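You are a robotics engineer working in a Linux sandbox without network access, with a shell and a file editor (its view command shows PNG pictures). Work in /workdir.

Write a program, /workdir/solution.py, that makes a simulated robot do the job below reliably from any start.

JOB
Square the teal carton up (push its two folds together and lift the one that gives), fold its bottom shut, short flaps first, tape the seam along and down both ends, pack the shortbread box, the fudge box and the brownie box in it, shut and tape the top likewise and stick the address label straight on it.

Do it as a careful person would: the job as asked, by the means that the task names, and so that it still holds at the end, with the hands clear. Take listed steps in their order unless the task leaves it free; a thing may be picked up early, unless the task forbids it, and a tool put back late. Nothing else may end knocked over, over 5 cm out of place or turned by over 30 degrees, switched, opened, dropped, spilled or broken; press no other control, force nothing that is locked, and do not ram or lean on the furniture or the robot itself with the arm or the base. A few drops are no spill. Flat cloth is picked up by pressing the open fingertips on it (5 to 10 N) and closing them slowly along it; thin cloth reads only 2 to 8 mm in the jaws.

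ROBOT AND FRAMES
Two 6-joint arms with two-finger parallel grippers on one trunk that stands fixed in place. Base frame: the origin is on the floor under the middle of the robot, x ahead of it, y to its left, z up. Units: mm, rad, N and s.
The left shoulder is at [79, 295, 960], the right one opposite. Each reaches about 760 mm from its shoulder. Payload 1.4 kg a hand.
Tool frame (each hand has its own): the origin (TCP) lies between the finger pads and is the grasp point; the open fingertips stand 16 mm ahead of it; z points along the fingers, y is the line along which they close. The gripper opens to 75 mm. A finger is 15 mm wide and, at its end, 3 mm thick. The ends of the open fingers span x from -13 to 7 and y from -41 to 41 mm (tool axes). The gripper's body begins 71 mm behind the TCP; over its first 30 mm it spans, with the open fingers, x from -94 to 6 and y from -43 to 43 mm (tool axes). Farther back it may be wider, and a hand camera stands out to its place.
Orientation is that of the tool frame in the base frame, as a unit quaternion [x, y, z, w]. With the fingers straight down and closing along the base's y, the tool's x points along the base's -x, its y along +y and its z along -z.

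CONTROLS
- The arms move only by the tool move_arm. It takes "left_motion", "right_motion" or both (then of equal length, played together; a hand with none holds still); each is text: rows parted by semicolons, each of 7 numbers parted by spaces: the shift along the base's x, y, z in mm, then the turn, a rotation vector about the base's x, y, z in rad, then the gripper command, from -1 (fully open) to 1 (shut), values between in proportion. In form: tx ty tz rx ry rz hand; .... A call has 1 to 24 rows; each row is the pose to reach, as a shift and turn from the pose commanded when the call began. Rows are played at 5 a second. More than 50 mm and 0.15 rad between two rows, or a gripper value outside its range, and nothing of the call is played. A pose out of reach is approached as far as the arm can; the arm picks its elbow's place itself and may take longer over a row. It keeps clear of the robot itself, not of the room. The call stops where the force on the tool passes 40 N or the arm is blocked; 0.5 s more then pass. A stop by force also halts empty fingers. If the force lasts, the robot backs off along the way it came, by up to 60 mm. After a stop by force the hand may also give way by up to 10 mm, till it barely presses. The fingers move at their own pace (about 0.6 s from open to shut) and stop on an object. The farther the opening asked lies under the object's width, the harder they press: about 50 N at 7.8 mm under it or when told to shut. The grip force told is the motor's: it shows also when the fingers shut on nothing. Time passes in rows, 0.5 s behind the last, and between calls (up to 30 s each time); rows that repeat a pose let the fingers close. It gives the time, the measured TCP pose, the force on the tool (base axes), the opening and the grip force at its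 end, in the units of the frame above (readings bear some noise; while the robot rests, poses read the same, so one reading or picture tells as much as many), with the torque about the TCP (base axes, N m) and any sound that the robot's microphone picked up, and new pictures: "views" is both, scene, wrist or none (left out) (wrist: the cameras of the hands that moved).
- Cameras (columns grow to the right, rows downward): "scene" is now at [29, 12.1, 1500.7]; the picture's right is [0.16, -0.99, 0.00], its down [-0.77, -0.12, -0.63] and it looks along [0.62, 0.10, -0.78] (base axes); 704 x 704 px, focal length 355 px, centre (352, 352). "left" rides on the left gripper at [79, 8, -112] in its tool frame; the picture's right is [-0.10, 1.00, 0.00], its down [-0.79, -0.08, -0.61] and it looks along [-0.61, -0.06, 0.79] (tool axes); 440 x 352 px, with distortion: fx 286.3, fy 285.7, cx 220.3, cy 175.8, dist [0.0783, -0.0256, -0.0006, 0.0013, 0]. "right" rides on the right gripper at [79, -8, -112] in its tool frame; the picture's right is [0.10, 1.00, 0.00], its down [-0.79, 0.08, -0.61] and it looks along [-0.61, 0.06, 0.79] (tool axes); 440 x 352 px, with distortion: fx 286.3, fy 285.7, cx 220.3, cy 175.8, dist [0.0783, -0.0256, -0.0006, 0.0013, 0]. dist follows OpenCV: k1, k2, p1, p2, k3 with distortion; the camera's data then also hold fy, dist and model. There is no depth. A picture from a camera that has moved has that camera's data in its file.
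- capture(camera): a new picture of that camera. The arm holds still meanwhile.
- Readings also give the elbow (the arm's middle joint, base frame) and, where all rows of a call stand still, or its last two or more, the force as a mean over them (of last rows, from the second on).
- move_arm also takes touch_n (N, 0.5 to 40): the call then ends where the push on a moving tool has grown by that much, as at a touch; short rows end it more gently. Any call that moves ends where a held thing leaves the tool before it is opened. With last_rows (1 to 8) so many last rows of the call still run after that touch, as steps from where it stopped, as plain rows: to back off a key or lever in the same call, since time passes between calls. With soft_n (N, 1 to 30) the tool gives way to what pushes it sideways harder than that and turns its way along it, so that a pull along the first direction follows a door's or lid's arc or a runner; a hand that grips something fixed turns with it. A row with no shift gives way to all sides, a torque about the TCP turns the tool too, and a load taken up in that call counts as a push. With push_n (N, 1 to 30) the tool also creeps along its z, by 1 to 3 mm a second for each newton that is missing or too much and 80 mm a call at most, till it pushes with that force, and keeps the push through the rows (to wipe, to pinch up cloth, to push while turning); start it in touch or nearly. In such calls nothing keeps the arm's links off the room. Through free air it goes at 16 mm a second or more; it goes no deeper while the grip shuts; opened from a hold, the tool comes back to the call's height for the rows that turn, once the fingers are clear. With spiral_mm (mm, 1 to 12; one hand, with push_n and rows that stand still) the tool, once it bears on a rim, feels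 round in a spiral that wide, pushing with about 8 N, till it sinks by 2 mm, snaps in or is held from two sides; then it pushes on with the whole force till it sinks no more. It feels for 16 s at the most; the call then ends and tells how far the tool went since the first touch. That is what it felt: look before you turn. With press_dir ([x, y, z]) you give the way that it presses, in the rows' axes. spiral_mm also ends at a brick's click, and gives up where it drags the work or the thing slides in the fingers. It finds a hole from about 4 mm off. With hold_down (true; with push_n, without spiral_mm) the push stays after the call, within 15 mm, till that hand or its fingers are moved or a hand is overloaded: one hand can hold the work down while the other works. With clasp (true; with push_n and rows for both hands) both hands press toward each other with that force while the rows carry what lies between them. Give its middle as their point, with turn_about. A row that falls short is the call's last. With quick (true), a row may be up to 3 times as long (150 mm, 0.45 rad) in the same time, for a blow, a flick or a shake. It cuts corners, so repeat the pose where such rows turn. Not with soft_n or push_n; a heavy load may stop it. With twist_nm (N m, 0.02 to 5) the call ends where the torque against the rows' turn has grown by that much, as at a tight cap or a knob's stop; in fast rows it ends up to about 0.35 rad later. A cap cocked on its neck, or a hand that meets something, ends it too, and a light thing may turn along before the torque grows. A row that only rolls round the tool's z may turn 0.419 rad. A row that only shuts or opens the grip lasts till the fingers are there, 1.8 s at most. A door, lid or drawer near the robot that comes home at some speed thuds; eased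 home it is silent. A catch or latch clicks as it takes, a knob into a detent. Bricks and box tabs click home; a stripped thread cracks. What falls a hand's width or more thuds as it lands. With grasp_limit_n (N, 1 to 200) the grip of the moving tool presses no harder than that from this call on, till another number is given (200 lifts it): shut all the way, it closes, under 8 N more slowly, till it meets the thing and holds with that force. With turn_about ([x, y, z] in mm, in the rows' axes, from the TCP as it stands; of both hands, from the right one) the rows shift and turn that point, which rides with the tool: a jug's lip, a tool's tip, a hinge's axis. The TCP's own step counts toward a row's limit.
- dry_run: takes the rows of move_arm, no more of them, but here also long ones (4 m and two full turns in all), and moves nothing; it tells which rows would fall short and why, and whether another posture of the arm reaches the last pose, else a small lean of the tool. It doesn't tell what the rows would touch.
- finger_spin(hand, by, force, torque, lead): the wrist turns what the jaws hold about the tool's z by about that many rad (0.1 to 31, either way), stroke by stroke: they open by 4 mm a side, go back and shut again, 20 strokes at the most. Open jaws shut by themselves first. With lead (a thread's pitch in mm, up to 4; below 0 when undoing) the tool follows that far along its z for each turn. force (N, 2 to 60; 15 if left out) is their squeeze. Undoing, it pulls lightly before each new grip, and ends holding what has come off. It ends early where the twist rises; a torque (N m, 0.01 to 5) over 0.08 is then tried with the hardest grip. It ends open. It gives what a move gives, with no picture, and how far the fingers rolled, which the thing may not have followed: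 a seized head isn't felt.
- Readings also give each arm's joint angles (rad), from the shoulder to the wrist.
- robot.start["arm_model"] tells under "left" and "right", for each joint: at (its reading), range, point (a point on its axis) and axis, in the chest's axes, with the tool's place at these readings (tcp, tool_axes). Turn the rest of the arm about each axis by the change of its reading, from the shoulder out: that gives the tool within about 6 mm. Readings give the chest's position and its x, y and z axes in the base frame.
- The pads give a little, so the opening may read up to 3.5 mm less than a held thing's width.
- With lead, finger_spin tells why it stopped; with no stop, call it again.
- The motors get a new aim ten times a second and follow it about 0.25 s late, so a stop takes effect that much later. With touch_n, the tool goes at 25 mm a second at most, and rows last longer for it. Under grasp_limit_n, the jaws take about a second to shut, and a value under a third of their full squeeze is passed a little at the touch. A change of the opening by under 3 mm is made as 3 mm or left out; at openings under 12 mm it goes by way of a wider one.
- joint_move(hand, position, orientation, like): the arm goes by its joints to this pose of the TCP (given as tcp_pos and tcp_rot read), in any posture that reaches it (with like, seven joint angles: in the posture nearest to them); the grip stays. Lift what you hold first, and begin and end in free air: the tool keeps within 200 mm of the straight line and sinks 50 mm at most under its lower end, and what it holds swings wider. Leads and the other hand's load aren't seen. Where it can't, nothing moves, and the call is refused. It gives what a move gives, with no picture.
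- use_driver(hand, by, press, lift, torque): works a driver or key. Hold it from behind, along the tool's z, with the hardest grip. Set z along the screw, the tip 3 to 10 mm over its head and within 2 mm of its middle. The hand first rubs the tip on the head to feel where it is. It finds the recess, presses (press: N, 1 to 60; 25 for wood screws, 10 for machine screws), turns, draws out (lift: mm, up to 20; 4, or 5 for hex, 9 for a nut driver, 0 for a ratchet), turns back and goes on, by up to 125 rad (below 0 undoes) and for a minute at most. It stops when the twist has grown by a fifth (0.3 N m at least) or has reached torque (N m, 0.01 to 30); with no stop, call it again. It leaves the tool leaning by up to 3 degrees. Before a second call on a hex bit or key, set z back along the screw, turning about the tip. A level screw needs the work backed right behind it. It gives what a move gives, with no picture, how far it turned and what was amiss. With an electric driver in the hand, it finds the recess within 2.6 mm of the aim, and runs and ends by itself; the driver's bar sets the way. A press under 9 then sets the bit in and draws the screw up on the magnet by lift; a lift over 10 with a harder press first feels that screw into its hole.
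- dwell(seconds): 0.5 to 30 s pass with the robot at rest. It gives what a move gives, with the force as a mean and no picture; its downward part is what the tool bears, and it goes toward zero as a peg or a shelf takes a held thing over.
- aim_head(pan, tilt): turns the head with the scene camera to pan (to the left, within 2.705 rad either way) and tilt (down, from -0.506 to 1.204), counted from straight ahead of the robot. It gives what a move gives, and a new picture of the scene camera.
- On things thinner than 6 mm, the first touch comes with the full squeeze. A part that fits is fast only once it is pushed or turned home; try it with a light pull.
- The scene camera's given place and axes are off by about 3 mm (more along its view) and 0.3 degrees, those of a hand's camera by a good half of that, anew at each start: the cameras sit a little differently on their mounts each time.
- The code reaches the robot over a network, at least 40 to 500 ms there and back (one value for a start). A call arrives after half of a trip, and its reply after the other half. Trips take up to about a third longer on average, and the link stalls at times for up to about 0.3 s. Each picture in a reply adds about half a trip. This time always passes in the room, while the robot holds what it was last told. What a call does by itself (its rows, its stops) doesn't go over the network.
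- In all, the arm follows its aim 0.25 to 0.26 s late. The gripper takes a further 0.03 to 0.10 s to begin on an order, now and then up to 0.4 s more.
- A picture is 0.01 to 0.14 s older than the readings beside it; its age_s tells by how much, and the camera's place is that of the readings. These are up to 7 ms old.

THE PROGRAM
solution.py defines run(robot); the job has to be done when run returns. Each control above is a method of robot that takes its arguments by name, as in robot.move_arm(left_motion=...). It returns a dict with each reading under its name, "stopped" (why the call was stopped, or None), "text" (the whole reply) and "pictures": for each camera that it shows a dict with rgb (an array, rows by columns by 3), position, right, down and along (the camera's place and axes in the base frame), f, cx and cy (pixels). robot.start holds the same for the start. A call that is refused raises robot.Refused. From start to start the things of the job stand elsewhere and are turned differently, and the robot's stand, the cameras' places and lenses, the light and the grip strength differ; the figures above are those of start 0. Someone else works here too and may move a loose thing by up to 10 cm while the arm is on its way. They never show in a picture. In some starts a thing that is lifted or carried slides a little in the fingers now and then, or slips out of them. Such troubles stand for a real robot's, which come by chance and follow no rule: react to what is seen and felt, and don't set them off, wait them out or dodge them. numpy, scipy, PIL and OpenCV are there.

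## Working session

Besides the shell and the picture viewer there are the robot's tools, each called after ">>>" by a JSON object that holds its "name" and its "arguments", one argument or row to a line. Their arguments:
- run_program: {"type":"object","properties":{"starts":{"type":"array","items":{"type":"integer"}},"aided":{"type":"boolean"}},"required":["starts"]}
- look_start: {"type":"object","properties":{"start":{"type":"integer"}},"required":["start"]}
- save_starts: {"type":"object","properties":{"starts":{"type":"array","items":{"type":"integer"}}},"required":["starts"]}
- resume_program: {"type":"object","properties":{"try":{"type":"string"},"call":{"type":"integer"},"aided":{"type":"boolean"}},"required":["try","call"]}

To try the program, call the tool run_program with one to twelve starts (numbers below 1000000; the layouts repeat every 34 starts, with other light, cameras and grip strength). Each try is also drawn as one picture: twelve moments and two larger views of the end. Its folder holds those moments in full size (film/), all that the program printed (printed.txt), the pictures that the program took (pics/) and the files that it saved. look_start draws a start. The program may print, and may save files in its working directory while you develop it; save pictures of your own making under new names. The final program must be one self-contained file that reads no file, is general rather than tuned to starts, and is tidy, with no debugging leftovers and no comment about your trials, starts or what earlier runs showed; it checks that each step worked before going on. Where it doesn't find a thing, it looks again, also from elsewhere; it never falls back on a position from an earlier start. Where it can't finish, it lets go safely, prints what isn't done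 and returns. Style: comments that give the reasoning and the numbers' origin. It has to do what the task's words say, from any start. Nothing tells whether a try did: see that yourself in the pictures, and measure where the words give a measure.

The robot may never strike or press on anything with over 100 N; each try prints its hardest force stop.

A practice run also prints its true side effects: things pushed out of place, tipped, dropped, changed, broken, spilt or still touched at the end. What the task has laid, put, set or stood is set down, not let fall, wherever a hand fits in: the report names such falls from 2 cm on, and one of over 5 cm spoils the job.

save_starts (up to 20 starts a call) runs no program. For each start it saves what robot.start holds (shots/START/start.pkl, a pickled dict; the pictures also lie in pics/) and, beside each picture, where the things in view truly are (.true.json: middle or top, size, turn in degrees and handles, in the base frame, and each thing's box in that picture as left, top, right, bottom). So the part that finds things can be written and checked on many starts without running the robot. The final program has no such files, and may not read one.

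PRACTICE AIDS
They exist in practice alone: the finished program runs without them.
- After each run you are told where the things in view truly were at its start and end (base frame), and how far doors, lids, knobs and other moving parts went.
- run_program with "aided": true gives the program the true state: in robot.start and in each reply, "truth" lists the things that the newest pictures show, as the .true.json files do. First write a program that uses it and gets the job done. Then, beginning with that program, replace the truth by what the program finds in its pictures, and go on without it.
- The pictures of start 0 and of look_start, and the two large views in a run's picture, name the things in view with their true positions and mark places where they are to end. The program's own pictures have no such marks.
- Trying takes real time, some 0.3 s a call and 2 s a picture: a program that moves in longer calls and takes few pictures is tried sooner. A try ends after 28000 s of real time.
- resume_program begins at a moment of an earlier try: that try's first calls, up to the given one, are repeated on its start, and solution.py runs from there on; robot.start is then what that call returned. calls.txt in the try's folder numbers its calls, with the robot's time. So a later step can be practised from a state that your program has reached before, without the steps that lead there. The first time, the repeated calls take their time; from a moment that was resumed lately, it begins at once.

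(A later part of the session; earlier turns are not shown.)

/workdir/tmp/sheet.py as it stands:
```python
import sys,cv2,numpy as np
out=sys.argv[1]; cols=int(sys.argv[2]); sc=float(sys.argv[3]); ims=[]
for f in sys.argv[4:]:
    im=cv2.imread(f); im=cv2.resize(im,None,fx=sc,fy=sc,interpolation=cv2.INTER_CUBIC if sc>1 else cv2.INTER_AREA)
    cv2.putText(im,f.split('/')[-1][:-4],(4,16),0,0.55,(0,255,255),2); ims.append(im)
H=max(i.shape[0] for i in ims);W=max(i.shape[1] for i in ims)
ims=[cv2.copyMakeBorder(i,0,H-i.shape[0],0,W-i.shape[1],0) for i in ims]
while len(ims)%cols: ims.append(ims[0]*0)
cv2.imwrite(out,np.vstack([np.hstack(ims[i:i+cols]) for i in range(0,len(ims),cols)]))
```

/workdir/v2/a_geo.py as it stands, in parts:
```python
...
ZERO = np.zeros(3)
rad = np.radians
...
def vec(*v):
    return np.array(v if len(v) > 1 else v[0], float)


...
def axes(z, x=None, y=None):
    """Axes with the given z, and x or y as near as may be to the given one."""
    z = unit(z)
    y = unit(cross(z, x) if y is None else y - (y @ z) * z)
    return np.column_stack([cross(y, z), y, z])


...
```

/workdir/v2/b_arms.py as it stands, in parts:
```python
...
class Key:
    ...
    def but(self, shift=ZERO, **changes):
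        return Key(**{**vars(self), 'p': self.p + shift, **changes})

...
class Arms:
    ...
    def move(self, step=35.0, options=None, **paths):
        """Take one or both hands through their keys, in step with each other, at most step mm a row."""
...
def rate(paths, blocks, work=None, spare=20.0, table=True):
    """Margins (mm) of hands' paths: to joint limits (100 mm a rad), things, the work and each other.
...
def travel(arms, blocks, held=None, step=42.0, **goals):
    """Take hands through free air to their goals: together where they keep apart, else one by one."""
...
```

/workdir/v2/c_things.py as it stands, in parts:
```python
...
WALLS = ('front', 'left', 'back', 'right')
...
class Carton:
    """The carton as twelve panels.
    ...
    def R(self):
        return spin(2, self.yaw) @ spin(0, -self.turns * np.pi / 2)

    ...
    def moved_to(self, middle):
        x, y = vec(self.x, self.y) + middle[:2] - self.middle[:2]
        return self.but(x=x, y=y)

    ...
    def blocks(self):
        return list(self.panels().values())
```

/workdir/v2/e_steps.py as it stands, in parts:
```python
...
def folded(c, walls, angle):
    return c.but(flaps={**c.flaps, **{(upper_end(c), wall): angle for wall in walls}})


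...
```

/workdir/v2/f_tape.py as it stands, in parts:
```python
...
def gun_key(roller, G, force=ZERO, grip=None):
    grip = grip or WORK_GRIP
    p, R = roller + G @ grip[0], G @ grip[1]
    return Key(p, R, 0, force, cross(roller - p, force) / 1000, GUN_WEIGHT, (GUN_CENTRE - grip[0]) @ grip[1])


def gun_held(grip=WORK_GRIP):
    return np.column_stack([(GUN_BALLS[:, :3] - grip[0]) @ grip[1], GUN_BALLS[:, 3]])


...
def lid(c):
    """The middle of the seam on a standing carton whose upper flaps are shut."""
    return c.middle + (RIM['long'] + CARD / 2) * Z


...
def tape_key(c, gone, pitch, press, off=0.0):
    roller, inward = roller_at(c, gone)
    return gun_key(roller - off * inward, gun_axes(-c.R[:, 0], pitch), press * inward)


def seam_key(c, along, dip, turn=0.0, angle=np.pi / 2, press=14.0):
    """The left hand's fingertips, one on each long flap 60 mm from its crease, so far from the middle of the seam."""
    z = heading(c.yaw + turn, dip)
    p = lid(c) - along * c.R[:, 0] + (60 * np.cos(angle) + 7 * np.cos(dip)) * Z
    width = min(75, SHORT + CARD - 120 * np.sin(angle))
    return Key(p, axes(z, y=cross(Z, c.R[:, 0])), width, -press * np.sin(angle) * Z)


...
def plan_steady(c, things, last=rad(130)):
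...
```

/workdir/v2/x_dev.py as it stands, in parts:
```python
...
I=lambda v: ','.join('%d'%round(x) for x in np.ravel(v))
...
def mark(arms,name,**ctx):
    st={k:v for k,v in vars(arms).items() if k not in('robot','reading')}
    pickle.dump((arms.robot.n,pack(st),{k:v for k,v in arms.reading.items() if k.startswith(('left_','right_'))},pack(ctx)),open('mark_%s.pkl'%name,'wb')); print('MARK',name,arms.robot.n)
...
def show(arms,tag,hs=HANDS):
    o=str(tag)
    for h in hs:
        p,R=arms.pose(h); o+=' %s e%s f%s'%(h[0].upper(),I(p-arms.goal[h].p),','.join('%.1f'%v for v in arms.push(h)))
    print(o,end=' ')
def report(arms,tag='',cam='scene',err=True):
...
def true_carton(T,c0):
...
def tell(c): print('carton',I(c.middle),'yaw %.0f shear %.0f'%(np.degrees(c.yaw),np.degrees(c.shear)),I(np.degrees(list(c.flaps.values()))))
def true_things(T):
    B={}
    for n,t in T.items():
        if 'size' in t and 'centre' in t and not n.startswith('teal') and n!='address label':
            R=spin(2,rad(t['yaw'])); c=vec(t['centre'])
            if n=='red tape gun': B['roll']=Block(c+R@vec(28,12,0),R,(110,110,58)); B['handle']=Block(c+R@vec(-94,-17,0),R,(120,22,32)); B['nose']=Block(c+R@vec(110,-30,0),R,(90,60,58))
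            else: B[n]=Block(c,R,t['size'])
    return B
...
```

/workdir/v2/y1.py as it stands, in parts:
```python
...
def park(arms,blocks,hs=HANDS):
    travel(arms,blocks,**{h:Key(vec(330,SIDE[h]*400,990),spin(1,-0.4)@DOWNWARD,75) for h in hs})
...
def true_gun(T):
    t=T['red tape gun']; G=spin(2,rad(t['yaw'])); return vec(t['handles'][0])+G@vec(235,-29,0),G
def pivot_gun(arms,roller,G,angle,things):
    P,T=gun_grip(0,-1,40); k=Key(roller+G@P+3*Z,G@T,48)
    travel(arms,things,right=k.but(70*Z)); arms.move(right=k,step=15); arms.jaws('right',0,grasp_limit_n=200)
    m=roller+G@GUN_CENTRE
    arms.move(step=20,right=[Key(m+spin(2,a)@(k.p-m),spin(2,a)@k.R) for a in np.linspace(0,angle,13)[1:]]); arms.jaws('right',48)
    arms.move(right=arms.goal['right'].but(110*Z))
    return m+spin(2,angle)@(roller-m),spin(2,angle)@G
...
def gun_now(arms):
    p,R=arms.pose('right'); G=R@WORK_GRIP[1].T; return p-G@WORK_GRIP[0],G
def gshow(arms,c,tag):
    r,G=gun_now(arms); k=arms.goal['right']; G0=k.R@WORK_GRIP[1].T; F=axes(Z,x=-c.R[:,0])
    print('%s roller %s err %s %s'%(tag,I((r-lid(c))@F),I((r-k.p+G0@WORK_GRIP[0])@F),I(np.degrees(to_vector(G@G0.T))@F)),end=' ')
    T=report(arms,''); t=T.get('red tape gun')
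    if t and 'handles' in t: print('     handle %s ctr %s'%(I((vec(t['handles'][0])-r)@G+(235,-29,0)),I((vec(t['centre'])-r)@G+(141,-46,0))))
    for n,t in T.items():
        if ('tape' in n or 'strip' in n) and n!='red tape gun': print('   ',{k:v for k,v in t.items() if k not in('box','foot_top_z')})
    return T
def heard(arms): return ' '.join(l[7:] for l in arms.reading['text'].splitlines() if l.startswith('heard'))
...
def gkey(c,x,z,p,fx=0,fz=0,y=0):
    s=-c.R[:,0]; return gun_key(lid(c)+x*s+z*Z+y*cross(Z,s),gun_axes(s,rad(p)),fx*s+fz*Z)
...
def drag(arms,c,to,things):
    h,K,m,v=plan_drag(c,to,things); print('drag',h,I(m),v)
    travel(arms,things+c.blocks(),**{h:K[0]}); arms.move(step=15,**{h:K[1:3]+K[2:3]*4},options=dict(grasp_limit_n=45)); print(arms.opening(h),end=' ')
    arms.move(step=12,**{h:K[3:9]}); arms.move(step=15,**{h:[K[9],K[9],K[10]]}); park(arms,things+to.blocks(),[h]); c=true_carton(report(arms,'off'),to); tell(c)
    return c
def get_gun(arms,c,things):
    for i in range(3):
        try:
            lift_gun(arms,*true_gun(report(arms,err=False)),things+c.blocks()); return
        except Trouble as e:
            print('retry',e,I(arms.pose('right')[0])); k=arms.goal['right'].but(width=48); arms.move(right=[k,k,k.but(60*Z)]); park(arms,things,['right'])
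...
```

```bash
cd /workdir; cat v2/x_dev.py v2/y1.py v2/r1.py v2/r2.py v2/r3.py v2/r4.py; cat tmp/mk2.sh
```

```text
import pickle
np.set_printoptions(precision=2,suppress=True,linewidth=170)
I=lambda v: ','.join('%d'%round(x) for x in np.ravel(v))
OFFS={24:{'left':[1.1,0.3,0.5,0,-1.7,-3.8],'right':[-0.2,-0.6,-0.2,1.6,-0.1,-1.6]}}
MARK=None
class Count:
    def __init__(s,r,n=0): s.r=r; s.n=n; s.start=r.start; s.Refused=r.Refused
    def __getattr__(s,k):
        def f(**kw): s.n+=1; return getattr(s.r,k)(**kw)
        return f
CLS={'Key':Key,'Block':Block,'Carton':Carton}
def pack(o):
    if isinstance(o,dict): return {k:pack(v) for k,v in o.items()}
    if isinstance(o,list): return [pack(v) for v in o]
    if type(o).__name__ in CLS: return ('@',type(o).__name__,vars(o))
    return o
def unpack(o):
    if isinstance(o,dict): return {k:unpack(v) for k,v in o.items()}
    if isinstance(o,list): return [unpack(v) for v in o]
    if isinstance(o,tuple) and len(o)==3 and isinstance(o[0],str) and o[0]=='@': x=object.__new__(CLS[o[1]]); x.__dict__.update(o[2]); return x
    return o
def mark(arms,name,**ctx):
    st={k:v for k,v in vars(arms).items() if k not in('robot','reading')}
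    pickle.dump((arms.robot.n,pack(st),{k:v for k,v in arms.reading.items() if k.startswith(('left_','right_'))},pack(ctx)),open('mark_%s.pkl'%name,'wb')); print('MARK',name,arms.robot.n)
def begin(robot,off=24):
    if MARK is None:
        arms=Arms(Count(robot))
        if off:
            arms.zero={h:rad(OFFS[off][h]) for h in HANDS}
            for h in HANDS: arms.restart(h,75)
        return arms,{}
    n,st,last,ctx=pickle.loads(MARK); r=Count(robot,n); r.start={**last,**robot.start}
    arms=Arms(r); arms.__dict__.update(unpack(st)); return arms,unpack(ctx)
def truth(r): return {t['name']:t for t in r.get('truth',[])}
def show(arms,tag,hs=HANDS):
    o=str(tag)
    for h in hs:
        p,R=arms.pose(h); o+=' %s e%s f%s'%(h[0].upper(),I(p-arms.goal[h].p),','.join('%.1f'%v for v in arms.push(h)))
    print(o,end=' ')
def report(arms,tag='',cam='scene',err=True):
    if err: show(arms,tag)
    r=arms.note(arms.robot.capture(camera=cam)); T=truth(r); out=[]
    for n,t in T.items():
        if n.startswith('teal carton '):
            if 'now' in t and abs(t['now'])>1.5 and n not in('teal carton back wall','teal carton right wall'): out.append('%s=%d'%(''.join(w[0] for w in n.split()[2:]),t['now']))
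        elif n=='teal carton' or ('tape' in n and 'gun' not in n): out.append('|%s %s y%d t%s'%(n[12:],I(t['centre']),t['yaw'],t.get('tilt')))
    print('#',' '.join(sorted(out)))
    return T
OPP={'front':'back','back':'front','left':'right','right':'left'}
def true_carton(T,c0):
    out=[]
    for swap in (0,1):
        c=c0.but(); P={}; name=lambda w: OPP[w] if swap else w
        for n,t in T.items():
            w=n.split()
            if not n.startswith('teal carton') or 'centre' not in t: continue
            if n.endswith('flap'): k=(TOP if w[3]=='top' else BOTTOM),name(w[2]); c.flaps[k]=rad(t['now']); P[k]=t['centre']
            elif n.endswith('wall'): c.shear=rad(180-t['now'] if w[2]=='back' else t['now']); P[name(w[2])]=t['centre']
            elif n=='teal carton': P[name('front')]=t['centre']
        def res(v):
            B=c.but(x=v[0],y=v[1],yaw=v[2]).panels()
            return np.r_[np.ravel([B[k].middle[:2]-p[:2] for k,p in P.items()]),0.01*(v[0]-c0.x),0.01*(v[1]-c0.y),3*(v[2]-c0.yaw)]
        r=least_squares(res,[c.x,c.y,c.yaw]); out.append((r.cost+50*abs(r.x[2]-c0.yaw),c.but(x=r.x[0],y=r.x[1],yaw=r.x[2])))
    return min(out,key=lambda o:o[0])[1]
def tell(c): print('carton',I(c.middle),'yaw %.0f shear %.0f'%(np.degrees(c.yaw),np.degrees(c.shear)),I(np.degrees(list(c.flaps.values()))))
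def true_things(T):
    B={}
    for n,t in T.items():
        if 'size' in t and 'centre' in t and not n.startswith('teal') and n!='address label':
            R=spin(2,rad(t['yaw'])); c=vec(t['centre'])
            if n=='red tape gun': B['roll']=Block(c+R@vec(28,12,0),R,(110,110,58)); B['handle']=Block(c+R@vec(-94,-17,0),R,(120,22,32)); B['nose']=Block(c+R@vec(110,-30,0),R,(90,60,58))
            else: B[n]=Block(c,R,t['size'])
    return B
def bye(arms):
    arms.robot.aim_head(pan=0,tilt=-0.5)
def run(robot):
    arms,ctx=begin(robot)
    try: main(arms,ctx)
    except Trouble as e:
        import traceback; print('TROUBLE',e,[f.lineno for f in traceback.extract_tb(e.__traceback__)])
    bye(arms)
DOWNWARD=axes(-Z,y=Y)
def park(arms,blocks,hs=HANDS):
    travel(arms,blocks,**{h:Key(vec(330,SIDE[h]*400,990),spin(1,-0.4)@DOWNWARD,75) for h in hs})
def square(arms,c,things,station,bend=138):
    pick,swing,side,m1,m2=plan_square(c,things); print('square',I(np.degrees(pick[:4])),I(pick[4:]),I(m1),I(m2),I(np.degrees(swing[:5])),I(swing[5:]))
    K=pick_flap_keys(c,pick,side)
    travel(arms,things+c.blocks(),**{h:k[0] for h,k in K.items()})
    hold=K['left'][1]; R=K['right'][0].R; ahead=c.R[:,1]; edge=flap_edge(c,0); lift=pick[2]
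    low=lambda p,F=ZERO: lower_finger(p,R,PRY_WIDTH,F); tip=lambda: arms.pose('right')[0]-(low(ZERO).p)
    top=edge+12*ahead+CARD*Z
    arms.move(step=20,left=hold.but(10*Z,force=ZERO),right=low(top+12*Z)); arms.move(step=6,left=hold,right=[low(top),low(top-3*Z,-1.5*Z)])
    dz=(tip()-top)[2]; print('dz %.1f'%dz,end=' '); start=edge-12*ahead; start[2]=TABLE+3.5+dz
    arms.move(step=10,right=[low(top+(dz+8)*Z),low(start+16*Z),low(start)]); miss=(tip()-start)[2]; show(arms,'hover',['right'])
    arms.move(step=5,right=low(start+20*ahead-miss*Z)); show(arms,'touch',['right']); p=tip(); print(I(p-edge))
    shift=((p-edge)@ahead)*ahead+dz*Z; normal=raised(c,lift)[1]
    arms.move(step=5,right=[low(p,2*ahead),low(p+3*Z,2.5*ahead+1*Z)])
    angles=rad(np.arange(0,60,0.5)); reach=vec([flap_edge(c,a)@normal for a in angles])
    for i in range(10):
        p=tip()-shift; a=np.interp(p@normal,reach,angles); N=arms.push('right')@normal
        print('[%.0f %.0f %.1f]'%(np.degrees(a),(p-flap_edge(c,a))@R[:,2],N),end=' ')
        if a>rad(27): break
        arms.move(right=[low(shift+flap_edge(c,a)+(6+26*a)*R[:,2],max(N+2,3.5)*normal)]*2)
    report(arms,'pried'); shift=shift-2*Z; Q=[k.but(shift) for k in K['right']]; k=arms.goal['right']
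    arms.move(step=6,right=[lower_finger(shift+flap_edge(c,a)+20*R[:,2],R,w,5*normal) for w in (PRY_WIDTH,18,4)]+[Q[3]]*4,options=dict(grasp_limit_n=45)); print(arms.opening('right'),end=' '); report(arms,'edge grip')
    if not 1<arms.opening('right')<6.5: raise Trouble('no flap')
    arms.move(step=10,right=Q[4]); report(arms,'bent'); arms.wait(3)
    arms.move(step=12,right=[Q[5].but(width=0),Q[5].but(width=0),Q[5],Q[5]]); report(arms,'let go')
    arms.move(step=12,right=Q[6:]+[Q[7].but(width=0)]*5); print(arms.opening('right'),end=' '); report(arms,'grip')
    if not 1<arms.opening('right')<6.5: raise Trouble('no flap')
    mark(arms,'grip',c=c,things=things,swing=swing,side=side)
    return swing_up(arms,c,things,station,swing,side)
def swing_up(arms,c,things,station,swing,side):
    S=swing_keys(c,swing,side); hold=arms.goal['left'].but(force=ZERO); first=S['left'][0].but(force=ZERO)
    arms.move(left=[hold,hold.but(40*Z)],right=S['right'][0].but(force=ZERO,torque=ZERO),step=12)
    arms.move(left=[first.but(40*Z),first.but(10*Z)]); arms.move(left=[first,first.but(force=-4*Z)],step=8); report(arms,'set')
    arms.move(step=10,**{h:k[:6] for h,k in S.items()}); report(arms,'half')
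    arms.move(step=10,**{h:k[6:] for h,k in S.items()}); report(arms,'up')
    now=swing_stages(c,swing)[-1]; B=overbend_keys(now,*swing[3:5],side); left=arms.goal['left'].but(force=ZERO)
    arms.move(right=B[0],left=left,step=10); arms.move(left=[left.but(-45*left.R[:,2]+10*Z),left.but(-130*left.R[:,2]+60*Z)]); report(arms,'alone')
    travel(arms,things+now.blocks(),left=Key(vec(330,400,990),spin(1,-0.4)@DOWNWARD,0))
    arms.move(right=B[1:],step=10); report(arms,'bent'); arms.wait(8)
    back=now; mid=back.but(shear=rad(90))
    hold=lambda s,dip:flap_key(s,dip,swing[4],side)
    arms.move(right=[hold(mid,swing[3])],step=10); T=report(arms,'square')
    mark(arms,'held',c=mid,things=things,swing=swing,side=side)
    return stand(arms,mid,things,station,swing,side)
def stand(arms,c,things,station,swing,side):
    to=c.but(turns=1,yaw=station[2]+np.pi).moved_to(vec(station)); key=flap_key(c,swing[3],swing[4],side)
    keys,corners=stand_keys(c,key,to,swing[3],swing[4],side); print(I(100*solve('right',keys)[2]),I([k.p[2] for k in keys]))
    arms.move(right=keys[:-1],step=25); report(arms,'over')
    arms.move(right=keys[-1],step=8); report(arms,'down')
    k=arms.goal['right'].but(force=ZERO); arms.move(right=[k,k.but(width=30),k.but(width=50),k.but(-90*k.R[:,2],width=50)],step=15)
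    return to.but(yaw=station[2]).moved_to(vec(station))
def roll(arms,c,to,things):
    K,m,v=plan_roll(c,to,things); print('roll',I(m),I(np.degrees(v[:6])),I(v[6:]))
    travel(arms,things+c.blocks(),**{h:k[0] for h,k in K.items()})
    arms.move(step=8,**{h:k[1:3] for h,k in K.items()}); report(arms,'clasp')
    arms.move(step=15,**{h:k[3:7] for h,k in K.items()}); report(arms,'mid')
    arms.move(step=15,**{h:k[7:9] for h,k in K.items()}); arms.move(step=6,**{h:k[9:10] for h,k in K.items()}); report(arms,'down')
    arms.move(step=8,**{h:k[10:] for h,k in K.items()})
    return to
def fold_short(arms,c,things):
    v,m=plan_short(c,things); print('short',I(m),v)
    travel(arms,things+c.blocks(),**{h:short_key(c,h,0,0,v) for h in HANDS})
    push={h:SHORT_NM*1000/LEVER for h in HANDS}; aim={h:rad(42) for h in HANDS}
    arms.move(step=10,**{h:[short_key(c,h,rad(24),0,v),short_key(c,h,aim[h],0.8*push[h],v)] for h in HANDS})
    for i in range(16):
        now={h:short_angle(c,h,arms.pose(h)[0]) for h in HANDS}; mean=sum(now.values())/2
        print(I(np.degrees(list(now.values()))),'%.1f %.1f'%tuple(push.values()),end=' '); report(arms,'')
        if min(now.values())>OVERBENT-rad(6): break
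        if mean<rad(60): now={h:mean for h in HANDS}
        for h in HANDS:
            push[h]=np.clip(push[h]+4*(aim[h]-now[h])*(i>0),2,9); aim[h]=min(now[h]+rad(16),OVERBENT)
        arms.move(step=10,**{h:short_key(c,h,aim[h],push[h],v) for h in HANDS})
    arms.wait(8); report(arms,'dwelt')
    arms.move(step=20,**{h:[short_key(c,h,rad(a),0,v) for a in (125,100,70)]+[short_key(c,h,rad(70),0,v).but(70*Z)] for h in HANDS}); report(arms,'off')
def bend(arms,c,wall,things):
    h,K,m,v=plan_bend(c,wall,things); print('bend',wall,h,I(m),v)
    travel(arms,things+c.blocks(),**{h:K[0]}); arms.move(step=15,**{h:K[1:3]+K[2:3]*4},options=dict(grasp_limit_n=45)); print(arms.opening(h),end=' ')
    arms.move(step=12,**{h:K[3:8]}); report(arms,'bent'); arms.wait(4 if wall in HANDS else 9)
    arms.move(step=15,**{h:[K[8],K[9],K[9],K[10]]}); c=folded(c,[wall],0.58*v[2]); park(arms,things+c.blocks(),[h]); c=true_carton(report(arms,'off'),c)
    return c
def true_gun(T):
    t=T['red tape gun']; G=spin(2,rad(t['yaw'])); return vec(t['handles'][0])+G@vec(235,-29,0),G
def pivot_gun(arms,roller,G,angle,things):
    P,T=gun_grip(0,-1,40); k=Key(roller+G@P+3*Z,G@T,48)
    travel(arms,things,right=k.but(70*Z)); arms.move(right=k,step=15); arms.jaws('right',0,grasp_limit_n=200)
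    m=roller+G@GUN_CENTRE
    arms.move(step=20,right=[Key(m+spin(2,a)@(k.p-m),spin(2,a)@k.R) for a in np.linspace(0,angle,13)[1:]]); arms.jaws('right',48)
    arms.move(right=arms.goal['right'].but(110*Z))
    return m+spin(2,angle)@(roller-m),spin(2,angle)@G
def lift_gun(arms,roller,G,things):
    k=gun_key(roller,G); free=k.but(width=48,weight=0)
    travel(arms,things,right=free.but(80*Z)); arms.move(right=free,step=15); arms.jaws('right',0); print('gun grip',arms.opening('right'))
    arms.move(right=[k.but(weight=2.5),k.but(10*Z),k.but(20*Z),k.but(100*Z)],step=18)
def gun_now(arms):
    p,R=arms.pose('right'); G=R@WORK_GRIP[1].T; return p-G@WORK_GRIP[0],G
def gshow(arms,c,tag):
    r,G=gun_now(arms); k=arms.goal['right']; G0=k.R@WORK_GRIP[1].T; F=axes(Z,x=-c.R[:,0])
    print('%s roller %s err %s %s'%(tag,I((r-lid(c))@F),I((r-k.p+G0@WORK_GRIP[0])@F),I(np.degrees(to_vector(G@G0.T))@F)),end=' ')
    T=report(arms,''); t=T.get('red tape gun')
    if t and 'handles' in t: print('     handle %s ctr %s'%(I((vec(t['handles'][0])-r)@G+(235,-29,0)),I((vec(t['centre'])-r)@G+(141,-46,0))))
    for n,t in T.items():
        if ('tape' in n or 'strip' in n) and n!='red tape gun': print('   ',{k:v for k,v in t.items() if k not in('box','foot_top_z')})
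    return T
def heard(arms): return ' '.join(l[7:] for l in arms.reading['text'].splitlines() if l.startswith('heard'))
def gstep(arms,c,g,p,f,o=0,step=8,**kw):
    arms.move(right=tape_key(c,g,rad(p),f,o),step=step,**kw); r,G=gun_now(arms); F=axes(Z,x=-c.R[:,0])
    print('%d/%d/%.1f: %s [%s]'%(g,p,f,I((r-lid(c))@F),heard(arms)),end='  ')
def gkey(c,x,z,p,fx=0,fz=0,y=0):
    s=-c.R[:,0]; return gun_key(lid(c)+x*s+z*Z+y*cross(Z,s),gun_axes(s,rad(p)),fx*s+fz*Z)
def gs(arms,c,*a,step=8,**kw):
    arms.move(right=gkey(c,*a),step=step,**kw); r,G=gun_now(arms); F=axes(Z,x=-c.R[:,0])
    print('%s: %s p%.0f [%s]'%('/'.join('%g'%v for v in a),I((r-lid(c))@F),np.degrees(np.arctan2(-G[2,0],G[:,0]@F[:,0])),heard(arms)),end=' | ')
def drag(arms,c,to,things):
    h,K,m,v=plan_drag(c,to,things); print('drag',h,I(m),v)
    travel(arms,things+c.blocks(),**{h:K[0]}); arms.move(step=15,**{h:K[1:3]+K[2:3]*4},options=dict(grasp_limit_n=45)); print(arms.opening(h),end=' ')
    arms.move(step=12,**{h:K[3:9]}); arms.move(step=15,**{h:[K[9],K[9],K[10]]}); park(arms,things+to.blocks(),[h]); c=true_carton(report(arms,'off'),to); tell(c)
    return c
def get_gun(arms,c,things):
    for i in range(3):
        try:
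            lift_gun(arms,*true_gun(report(arms,err=False)),things+c.blocks()); return
        except Trouble as e:
            print('retry',e,I(arms.pose('right')[0])); k=arms.goal['right'].but(width=48); arms.move(right=[k,k,k.but(60*Z)]); park(arms,things,['right'])
def true_grip(arms,T):
    global WORK_GRIP
    t=T['red tape gun']; r,G=gun_now(arms); h=(vec(t['handles'][0])-r)@G+(235,-29,0); m=(vec(t['centre'])-r)@G+(141,-46,0)
    up=np.degrees(np.arccos(G[2,2])); a=rad(t['tilt']-up)*np.sign(-G[2,0]); print('in hand',I(h),I(m),t['tilt'],'%.1f'%up)
    Q=spin(1,a); o=vec(-141,46,0)+m-Q@vec(-141,46,0); return Q.T@(WORK_GRIP[0]-o),Q.T@WORK_GRIP[1]
def main(arms,ctx):
    robot=arms.robot; T=truth(robot.start); c=true_carton(T,Carton(0,0,-1.57))
    park(arms,[]); T=report(arms); B=true_things(T); things=list(B.values())
    c=square(arms,c,things,(470,-110,rad(-75))); park(arms,things+c.blocks()); T=report(arms,'stood'); print({k:v for k,v in T.items() if k=='teal carton'})
    mark(arms,'stood',c=c,B=B)
def dry(arms,hand,keys):
    p,R,_=arms.rows(hand,keys); p0,R0=arms.commanded[hand]
    return arms.robot.dry_run(**{hand+'_motion':';'.join(' '.join('%.4f'%v for v in (*(a-p0),*to_vector(b@R0.T),0)) for a,b in zip(p,R))})['text']
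def main(arms,ctx):
    park(arms,[]); rng=np.random.default_rng(0); out=[]
    for hand in HANDS:
        q0=solve(hand,[arms.goal[hand]])[0][0]; n=0
        while n<(700 if hand=='right' else 100):
            p=vec(rng.uniform(170,480),SIDE[hand]*rng.uniform(-150,380),rng.uniform(745,1050))
            z=heading(rng.uniform(-1.6,1.6),rng.uniform(0.2,1.5)); R=axes(z,y=cross(Z,z))@spin(2,rng.uniform(-2,2))
            q,room=inverse(hand,p,R)
            if room<0.08: continue
            b=arm_balls(hand,q[None],vec([37.]))[0]
            if (b[:,0]-RADII).min()>170: continue
            n+=1; Q=np.linspace(q0,q,21)[1:]; P,Rs=forward(hand,Q)
            out.append((hand,Q-arms.zero[hand],dry(arms,hand,[Key(a,b) for a,b in zip(P,Rs)])))
    pickle.dump(out,open('dry.pkl','wb'))
def main(arms,ctx):
    things=ctx['things']; c=ctx['c']
    for w in HANDS: c=bend(arms,c,w,things)
    tell(c); mark(arms,'bent',c=c,things=things)
    fold_short(arms,c,things); park(arms,things+c.blocks()); c=true_carton(report(arms,'short'),c); tell(c)
    mark(arms,'short',c=c,things=things)
def main(arms,ctx):
    things=ctx['things']; c=ctx['c']; T=report(arms)
    B=true_things(T); things=[b for n,b in B.items() if n not in('roll','handle','nose')]
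    roller,G=pivot_gun(arms,*true_gun(T),rad(60),things+c.blocks()); park(arms,things+c.blocks(),['right'])
    get_gun(arms,c,things); gshow(arms,c,'lifted')
    travel(arms,things+c.blocks(),held={'right':gun_held()},right=tape_key(c,-175,rad(80),0,60)); gshow(arms,c,'ready')
    K=[seam_key(c,60,rad(50),0,rad(a)) for a in (40,52,64,76,90)]
    travel(arms,things+c.blocks(),left=K[0].but(40*Z,force=ZERO)); arms.move(left=K[0].but(force=ZERO),step=10); arms.robot.capture(camera='left')
    arms.move(left=K,step=8); c=true_carton(report(arms,'90'),c); tell(c)
    gshow(arms,c,'ready'); arms.robot.capture(camera='left')
    mark(arms,'gun',c=c,things=things)
#!/bin/bash
# mk2.sh [-m markfile] parts...
cd /workdir; M=""; if [ "$1" = "-m" ]; then M=$2; shift 2; fi
cat v2/[a-h]_*.py v2/x_dev.py $(for f in "$@"; do echo v2/$f.py; done) > solution.py
if [ -n "$M" ]; then python3 -c "print('MARK=%r'%open('$M','rb').read())" >> solution.py; fi
```

View /workdir/runs/057_start24/film.png

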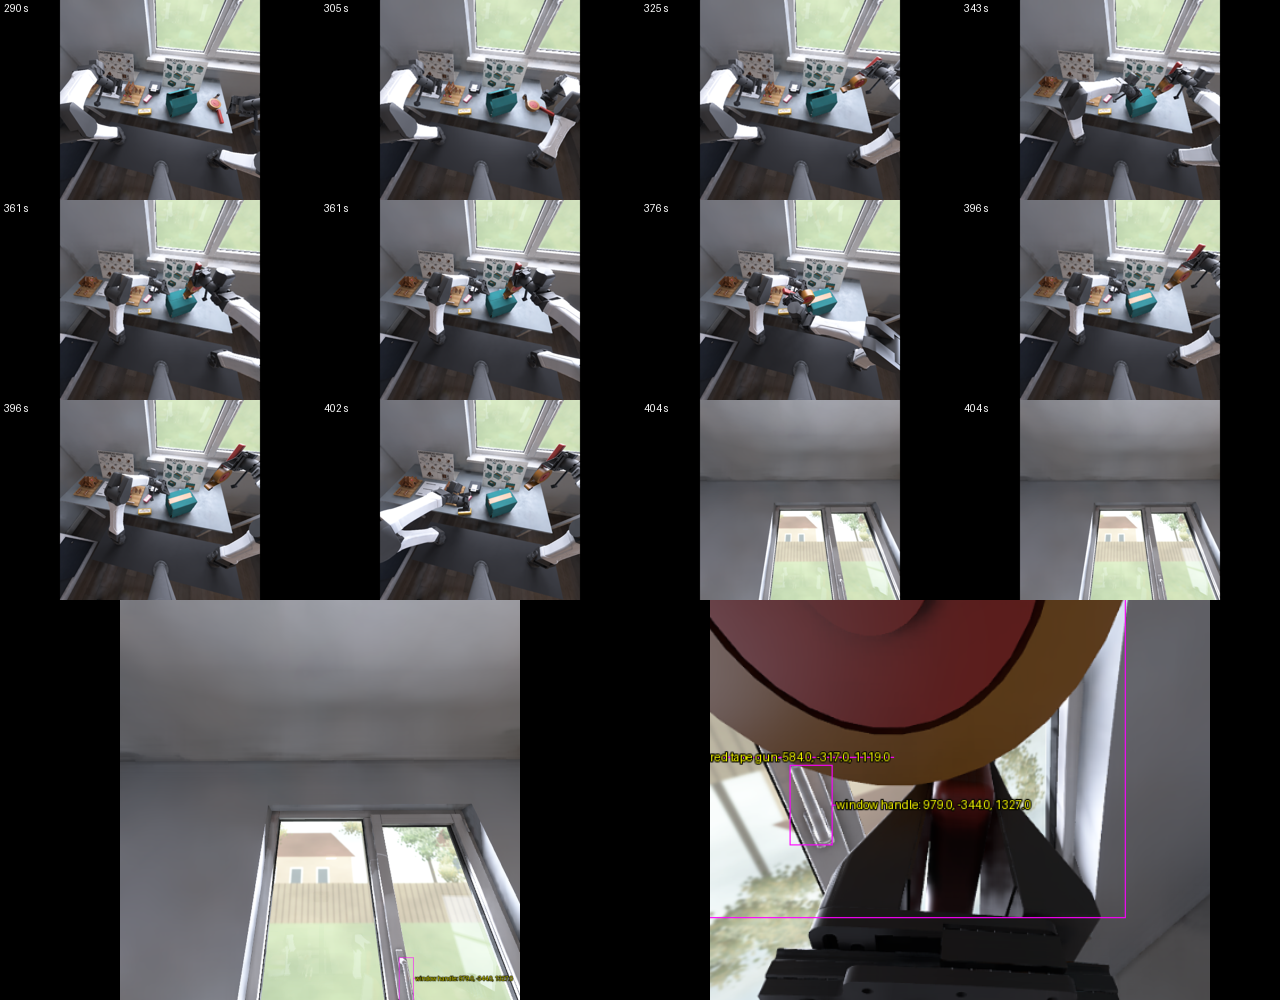

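```bash
cd /workdir; ls runs/057_start24 runs/057_start24/pics runs/057_start24/film
```

```text
runs/057_start24:
calls.txt
film
film.png
mark_down.pkl
mark_steady.pkl
pics
printed.txt
solution.py

runs/057_start24/film:
00_290s.png
01_305s.png
02_325s.png
03_343s.png
04_361s.png
05_361s.png
06_376s.png
07_396s.png
08_396s.png
09_402s.png
10_404s.png
11_404s.png

runs/057_start24/pics:
189_left.json
189_left.png
209_scene.json
209_scene.png
219_scene.json
219_scene.png
230_scene.json
230_scene.png
233_scene.json
233_scene.png
234_left.json
234_left.png
235_scene.json
235_scene.png
```

```bash
cd /workdir; python3 -c "
from PIL import Image
d='runs/057_start24/pics/'
a=Image.open(d+'234_left.png').resize((880,704))
ims=[Image.open(d+n+'_scene.png').crop((330,270,530,450)).resize((400,360),Image.LANCZOS) for n in ('219','233')]
o=Image.new('RGB',(1280,720)); o.paste(a,(0,0)); o.paste(ims[0],(880,0)); o.paste(ims[1],(880,360)); o.save('tmp/s.png')"
```

```text
(no output)
```

View /workdir/tmp/s.png

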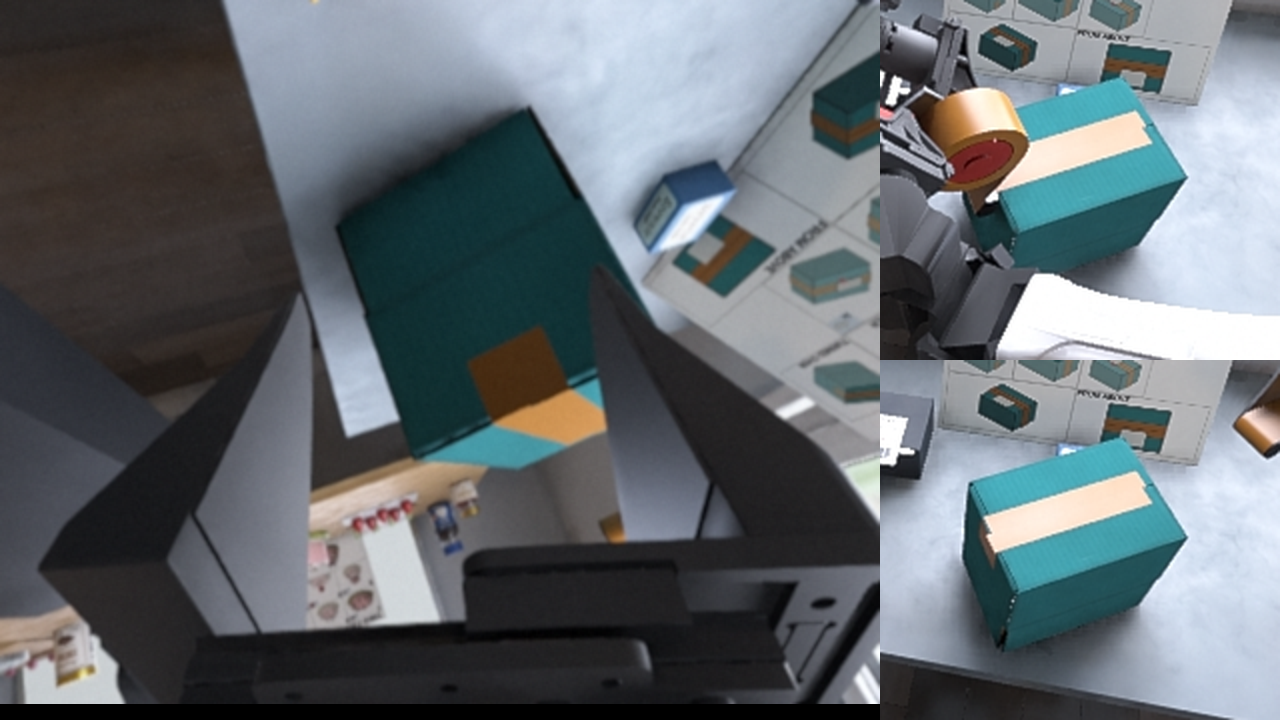

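```bash
cd /workdir; cat tmp/lib2.py; cat > tmp/st1.py <<'E'
exec(open('/workdir/tmp/lib2.py').read())
import sys
for turns in (1,3):
  for yaw in (-70,-55,-40,-25):
    o=[]
    for x,y in ((420,-70),(480,-70),(420,-160),(480,-160),(540,-120)):
        c=Carton(0,0,rad(yaw),turns,rad(90)).moved_to(vec(x,y,0))
        k,m,v=plan_steady(c,[],rad(148))
        ms=rate({'right':[tape_key(c,g,rad(p),3) for g,p in ((-175,85),(-110,85),(0,110),(108,148),(175,148))]},[])
        o.append('%d/%d'%(m.min(),ms.min()))
    print(turns,yaw,' '.join(o))
E
time python3 tmp/st1.py
```

```text
import pickle,numpy as np,glob,time
np.set_printoptions(precision=2,suppress=True,linewidth=170)
exec(''.join(open(f).read() for f in sorted(glob.glob('/workdir/v2/[a-h]_*.py'))))
LAY=pickle.load(open('/workdir/tmp/layouts.pkl','rb'))
I=lambda v: ','.join('%d'%round(x) for x in np.ravel(v))
def layout(n):
    T=LAY[n]; t=T.get('teal carton')
    if t: c=np.array(t['centre'][:2]); yaw=t['yaw']
    else:
        k=[k for k in T if k.startswith('teal carton') and 'axis' in T[k] and 'flap' in k and ('front' in k or 'back' in k or 'left' in k)]
        t=T[k[0]]; ax=np.array(t['axis'][:2]); ax=ax if ax[1]<0 else -ax; yaw=np.degrees(np.arctan2(ax[1],ax[0])); a=ax/np.linalg.norm(ax); U=np.array([-a[1],a[0]])
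        c=np.array(t['centre'][:2])-a*{'front':0,'back':150,'left':-30}[k[0].split()[2]]-U*(1 if 'top' in k[0] else -1)*(85 if 'left' in k[0] else 89)
    C=Carton(*c,rad(yaw)); B={}
    for k in('shortbread box','fudge box','brownie box'): t=T[k]; B[k]=Block(t['centre'],spin(2,rad(t['yaw'])),t['size'])
    t=T['address label']; R=spin(2,rad(t['yaw'])); B['feeder']=Block(vec(*t['centre'][:2],777)+R@vec(0,38,0),R,(120,118,75))
    g=T.get('red tape gun',{'centre':list(C.at(373,29,0)[:2])+[769],'yaw':yaw+95}); R=spin(2,rad(g['yaw'])); c=vec(g['centre'])
    B['roll']=Block(c+R@vec(28,12,0),R,(110,110,58)); B['handle']=Block(c+R@vec(-94,-17,0),R,(120,22,32)); B['nose']=Block(c+R@vec(110,-30,0),R,(90,60,58))
    B['leaflet']=Block((max(C.x+314,B['brownie box'].middle[0]+110),C.y-25,873),np.eye(3),(60,400,266))
    return C,B
1 -70 -26/10 -41/27 -5/26 -28/50 -48/58
1 -55 -7/-7 10/21 -8/-8 23/38 0/62
1 -40 -35/-35 11/11 -14/-14 32/33 31/49
1 -25 -25/-25 29/30 -42/-42 -35/-35 3/-42
3 -70 -1/0 -24/25 9/19 -16/44 -36/58
3 -55 -14/-14 18/19 -8/-8 28/29 20/40
3 -40 -35/-35 11/11 -14/-14 0/2 11/13
3 -25 -25/-25 -6/-3 -47/-47 -38/-38 -16/-12
real	0m27.407s
user	0m27.138s
sys	0m0.111s
```

```bash
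cd /workdir; cat > v2/y2.py <<'E'
def get_ready(arms,c,things):
    get_gun(arms,c,things); gshow(arms,c,'lifted')
    travel(arms,things+c.blocks(),held={'right':gun_held()},right=tape_key(c,-175,rad(80),0,50))
    K=[seam_key(c,60,rad(50),0,rad(a)) for a in (40,52,64,76,90)]
    travel(arms,things+c.blocks(),left=K[0].but(40*Z,force=ZERO)); arms.move(left=K[0].but(force=ZERO),step=10)
    arms.move(left=K,step=8); c=true_carton(report(arms,'90'),c); tell(c)
    gshow(arms,c,'ready'); arms.robot.capture(camera='left')
    return c
class Tp:
    def __init__(s,arms,c): s.arms=arms; s.c=c; s.off=np.zeros(3); s.F=axes(Z,x=-c.R[:,0])
    def at(s): return (gun_now(s.arms)[0]-lid(s.c))@s.F
    def go(s,x,z,p,fx=0,fz=0,fix='y',step=8):
        t=vec(x,0,z); a=t+s.off; s.arms.move(right=gkey(s.c,a[0],a[2],p,fx,fz,a[1]),step=step); e=s.at()-t
        s.off-=0.6*e*[k in fix for k in 'xyz']
        print('%d/%d/%d/%g/%g: %s [%s]'%(x,z,p,fx,fz,I(s.at()),heard(s.arms)),end=' | ')
def tape(arms,c,things,last=146,mk=''):
    t=Tp(arms,c); W=120.5
    t.go(-W-15,-50,85,fix='xyz'); t.go(-W-6,-50,85,fix='xyz'); t.go(-W,-50,85,3.5,fix='yz'); dx=t.at()[0]+W
    t.go(-W+dx,-25,85,3.5,fix='yz'); t.go(-W+dx,-2,85,3.5)
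    t.go(-W+dx-1,-2,85); t.go(-W+dx,18,85,fix='xy'); t.go(-W+dx+16,18,87,fix='xy'); t.go(-W+dx+16,12,87,0,-2.5,fix='xy'); t.go(-W+dx+16,12,87,0,-5,fix='xy')
    dz=t.at()[2]-12; t.go(-75,12,95,0,-5,fix='xy'); t.go(-45,12,105,0,-5,fix='xy')
    k=arms.goal['left'].but(force=ZERO); arms.move(left=[k,k.but(30*Z)],step=8)
    k,m,v=plan_steady(c,things,rad(last)); print('steady',I(m),v); free=k.but(force=ZERO)
    travel(arms,things+folded(c,WALLS,1.57).blocks(),left=free.but(25*Z)); arms.move(left=[free,k],step=6); report(arms,'steady')
    for x,p in ((0,118),(45,132),(85,last),(W-18+dx,last)): t.go(x,12,p,0,-5,fix='xy')
    dz=t.at()[2]-12; t.go(W-18+dx,15+dz,last,fix='xy'); t.go(W+4+dx,15+dz,last,fix='xyz'); t.go(W+4+dx,-3+dz,last,fix='xyz'); t.go(W+dx,-3+dz,last,-2,fix='yz'); t.go(W+dx,-3+dz,last,-3.5,fix='yz')
    t.go(W+dx,-25+dz,last,-3.5); t.go(W+dx,-48+dz,last,-3.5)
    for p in (138,130,122,114,106):
        t.go(W+dx,-48+dz,p,-3.5)
        if 'snap' in heard(arms): break
    t.go(W+dx+4,-48,p+8); t.go(W+40,-48,p+8); t.go(W+40,60,110,step=15); t.go(-200,70,80,step=25); report(arms,'end')
    arms.move(left=[free,free.but(30*Z)]); park(arms,things+folded(c,WALLS,1.57).blocks(),['left'])
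    return true_carton(report(arms,'taped'),c)
def put_gun(arms,roller,G,things):
    k=gun_key(roller,G); travel(arms,things,held={'right':gun_held()},right=k.but(80*Z)); arms.move(right=[k.but(10*Z),k,k.but(weight=0)],step=10); show(arms,'put',['right'])
    free=k.but(width=48,weight=0); arms.move(right=[free,free,free,free.but(90*Z)],step=20); park(arms,things,['right'])
E
cat > v2/r6.py <<'E'
def main(arms,ctx):
    things=ctx['things']; c=ctx['c']; T=report(arms)
    c=drag(arms,c,c.but(yaw=rad(-52)).moved_to(vec(480,-140,0)),things)
    B=true_things(T); things=[b for n,b in B.items() if n not in('roll','handle','nose')]
    roller,G=pivot_gun(arms,*true_gun(T),rad(60),things+c.blocks()); park(arms,things+c.blocks(),['right'])
    c=get_ready(arms,c,things); mark(arms,'gun',c=c,things=things,roller=roller,G=G)
    c=tape(arms,c,things); put_gun(arms,roller,G,things+c.blocks()); report(arms,'gun down'); mark(arms,'taped',c=c,things=things)
E
tmp/mk2.sh -m runs/055_start24/mark_long.pkl y1 y2 r6; python3 tmp/fake2.py 24 2>&1 | tail -5 | cut -c1-600
```

```text
MARK gun 155
-135/-50/85/0/0: -159,-22,-10 [] | -126/-50/85/0/0: -134,-10,-35 [] | -120/-50/85/3.5/0: -68,9,-57 [] | -67/-25/85/3.5/0: -13,6,-28 [] | -67/-2/85/3.5/0: -16,-2,6 [] | -68/-2/85/0/0: -69,-13,16 [] | -67/18/85/0/0: -70,-3,36 [] | -51/18/87/0/0: -53,-5,33 [] | -51/12/87/0/-2.5: -47,10,7 [] | -51/12/87/0/-5: -46,11,-14 [] | -75/12/95/0/-5: -70,6,-6 [] | -45/12/105/0/-5: -35,9,-14 [] | steady 55,105,161,28,50,64,34,204,109,94,46,29 [80.   58.   -0.7   0.45 -0.34]
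. steady 0/12/118/0/-5: 8,5,-16 [] | 45/12/132/0/-5: 51,1,-25 [] | 85/12/146/0/-5: 93,-8,-18 [] | 155/12/146/0/-5: 161,-1,-23 [] | 155/-19/146/0/0: 146,-8,-29 [] | 177/-19/146/0/0: 177,0,-28 [] | 177/-37/146/0/0: 175,2,-45 [] | 173/-37/146/-2/0: 152,8,-29 [] | 173/-37/146/-3.5/0: 142,7,-34 [] | 173/-59/146/-3.5/0: 137,8,-62 [] | 173/-82/146/-3.5/0: 138,2,-84 [] | 173/-82/138/-3.5/0: 136,0,-81 [] | 173/-82/130/-3.5/0: 134,-4,-80 [] | 173/-82/122/-3.5/0: 133,-7,-79 [] | 173/-82/114/-3.5/0: 133,-10,-77 [] | 173/-82/106/-3.5/0: 133,-12,-73 [] | 177/-48/114/0/0: 179,-16,-28 [] | 160/-48/114/0/0: 15

sim 145 s, cpu 2 s
```

>>> {"name": "resume_program", "arguments": {
  "try": "055_start24",
  "call": 124,
  "aided": true
}}

```text
start 24: the program crashed; ended at 326 s after 15 calls; force stops 0; side effects: none; picture: runs/058_start24/film.png
truly, at the start (base frame, mm): teal carton middle [475.0, -55.0, 742.0], turned -90.0 degrees; shortbread box middle [335.0, 226.0, 759.0], turned 105.0 degrees; teal carton inside top [430.0, -55.0, 818.0], turned -90.0 degrees; fudge box middle [483.0, 241.0, 756.0], turned 157.0 degrees; brownie box middle [641.0, -105.0, 758.0], turned -86.0 degrees; address label middle [593.0, 195.0, 815.0], turned -90.0 degrees; teal carton back bottom flap middle [386.0, -205.0, 751.0], turned to 0.0 degrees (shut 90.0, open 0.0); teal carton front bottom flap middle [386.0, -55.0, 742.0], turned to 0.0 degrees (shut 90.0, open 0.0); teal carton left bottom flap middle [390.0, -25.0, 748.0], turned to 0.0 degrees (shut 90.0, open 0.0); teal carton back wall middle [475.0, -205.0, 751.0], turned to 178.0 degrees (shut 90.0, open 0.0); swirl lollipop middle [448.0, 408.0, 779.0], turned -90.0 degrees; peppermint stick middle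 [401.0, 408.0, 772.0], turned 0.0 degrees; teal carton left wall middle [475.0, -25.0, 748.0], turned to 2.0 degrees (shut 90.0, open 0.0); teal carton back top flap middle [564.0, -205.0, 751.0], turned to 0.0 degrees (shut 90.0, open 0.0); green-dotted tree biscuit middle [555.0, 386.0, 783.0], turned 0.0 degrees; label feeder middle [631.0, 195.0, 777.0], turned -90.0 degrees
truly, at the end (base frame, mm): teal carton middle [357.0, -259.0, 866.0], turned 165.0 degrees; shortbread box middle [335.0, 226.0, 759.0], turned 105.0 degrees; fudge box middle [483.0, 241.0, 756.0], turned 157.0 degrees; brownie box middle [643.0, -105.0, 758.0], turned -89.0 degrees; address label middle [593.0, 195.0, 815.0], turned -90.0 degrees; teal carton back bottom flap middle [317.0, -382.0, 947.0], turned to 39.3 degrees (shut 90.0, open 0.0); teal carton left bottom flap middle [400.0, -349.0, 912.0], turned to 92.4 degrees (shut 90.0, open 0.0); teal carton front bottom flap middle [350.0, -284.0, 945.0], turned to 42.7 degrees (shut 90.0, open 0.0); teal carton right bottom flap middle [267.0, -316.0, 913.0], turned to 90.2 degrees (shut 90.0, open 0.0); teal carton back wall middle [310.0, -405.0, 866.0], turned to 92.6 degrees (shut 90.0, open 0.0); teal carton right wall middle [230.0, -304.0, 866.0], turned to 87.4 degrees (shut 90.0, open 0.0); teal carton back top flap middle [311.0, -405.0, 778.0], turned to 1.2 degrees (shut 90.0, open 0.0); teal carton left top flap middle [436.0, -360.0, 782.0], turned to 0.5 degrees (shut 90.0, open 0.0); swirl lollipop middle [448.0, 408.0, 779.0], turned -90.0 degrees; peppermint stick middle [401.0, 408.0, 772.0], turned 0.0 degrees; teal carton right top flap middle [231.0, -304.0, 782.0], turned to 0.3 degrees (shut 90.0, open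 0.0)
truly, parts that move: teal carton back bottom flap turns from 90 (shut) to 0 (open) degrees: 0 at the start, 0 to 42.5 on the way, 39.3 at the end; teal carton front bottom flap turns from 90 (shut) to 0 (open) degrees: 0 at the start, 0 to 43.4 on the way, 42.7 at the end; teal carton left bottom flap turns from 90 (shut) to 0 (open) degrees: 0 at the start, 0 to 92.7 on the way, 92.4 at the end; teal carton back wall turns from 90 (shut) to 0 (open) degrees: 178 at the start, 92.5 to 178 on the way, 92.6 at the end; teal carton left wall turns from 90 (shut) to 0 (open) degrees: 2 at the start, 2 to 87.5 on the way, 87.4 at the end; teal carton back top flap turns from 90 (shut) to 0 (open) degrees: 0 at the start, 0 to 1.9 on the way, 1.2 at the end; teal carton right bottom flap turns from 90 (shut) to 0 (open) degrees: 90.7 at the start, 90.2 to 90.7 on the way, 90.2 at the end; teal carton right wall turns from 90 (shut) to 0 (open) degrees: 87.4 at the start, 87.4 to 87.5 on the way, 87.4 at the end
 L e-4,1,0 f-0.1,-0.4,0.7 R e-1,-2,-1 f-0.3,0.4,0.9 # bbf=42 lbf=92 lw=87 | 519,-45,866 y119 t90
drag right 48,108,219,11,125 [-19.66  -0.27]
2.6 off L e-3,1,1 f0.1,-0.3,-0.2 R e-2,2,3 f0.6,-0.4,-1.7 # bbf=39 btf=1 fbf=43 lbf=92 lw=87 rbf=90 | 346,-293,889 y165 t99
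carton 324,-366,866 yaw -14 shear 87 39,90,43,92,2,0,1,0
# bbf=39 fbf=42 lbf=92 lw=87 rbf=90 | 357,-259,866 y165 t90
Traceback (most recent call last):
  File "solution.py", line 1047, in run
    try: main(arms,ctx)
         ~~~~^^^^^^^^^^
  File "solution.py", line 1222, in main
    c=get_ready(arms,c,things); mark(arms,'gun',c=c,things=things,roller=roller,G=G)
  File "solution.py", line 1182, in get_ready
    get_gun(arms,c,things); gshow(arms,c,'lifted')
    ~~~~~~~^^^^^^^^^^^^^^^
  File "solution.py", line 1173, in get_gun
    lift_gun(arms,*true_gun(report(arms,err=False)),things+c.blocks()); return
                   ~~~~~~~~^^^^^^^^^^^^^^^^^^^^^^^^
  File "solution.py", line 1134, in true_gun
    t=T['red tape gun']; G=spin(2,rad(t['yaw'])); return vec(t['handles'][0])+G@vec(235,-29,0),G
      ~^^^^^^^^^^^^^^^^
KeyError: 'red tape gun'
```

```bash
cd /workdir; cat runs/058_start24/calls.txt | tail -16 | cut -c1-150; python3 tmp/sheet.py tmp/s.png 3 0.5 runs/058_start24/film/0[0-5]*.png
```

```text
124 290.1 s capture
125 290.3 s capture
126 294.4 s move_arm
127 297.4 s move_arm
128 300.0 s move_arm
129 303.0 s move_arm
130 305.5 s move_arm
131 305.6 s capture
132 309.8 s move_arm
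133 311.4 s move_arm
134 313.2 s move_arm
135 318.6 s move_arm
136 320.4 s move_arm
137 321.8 s move_arm
138 325.6 s move_arm
139 325.8 s capture
```

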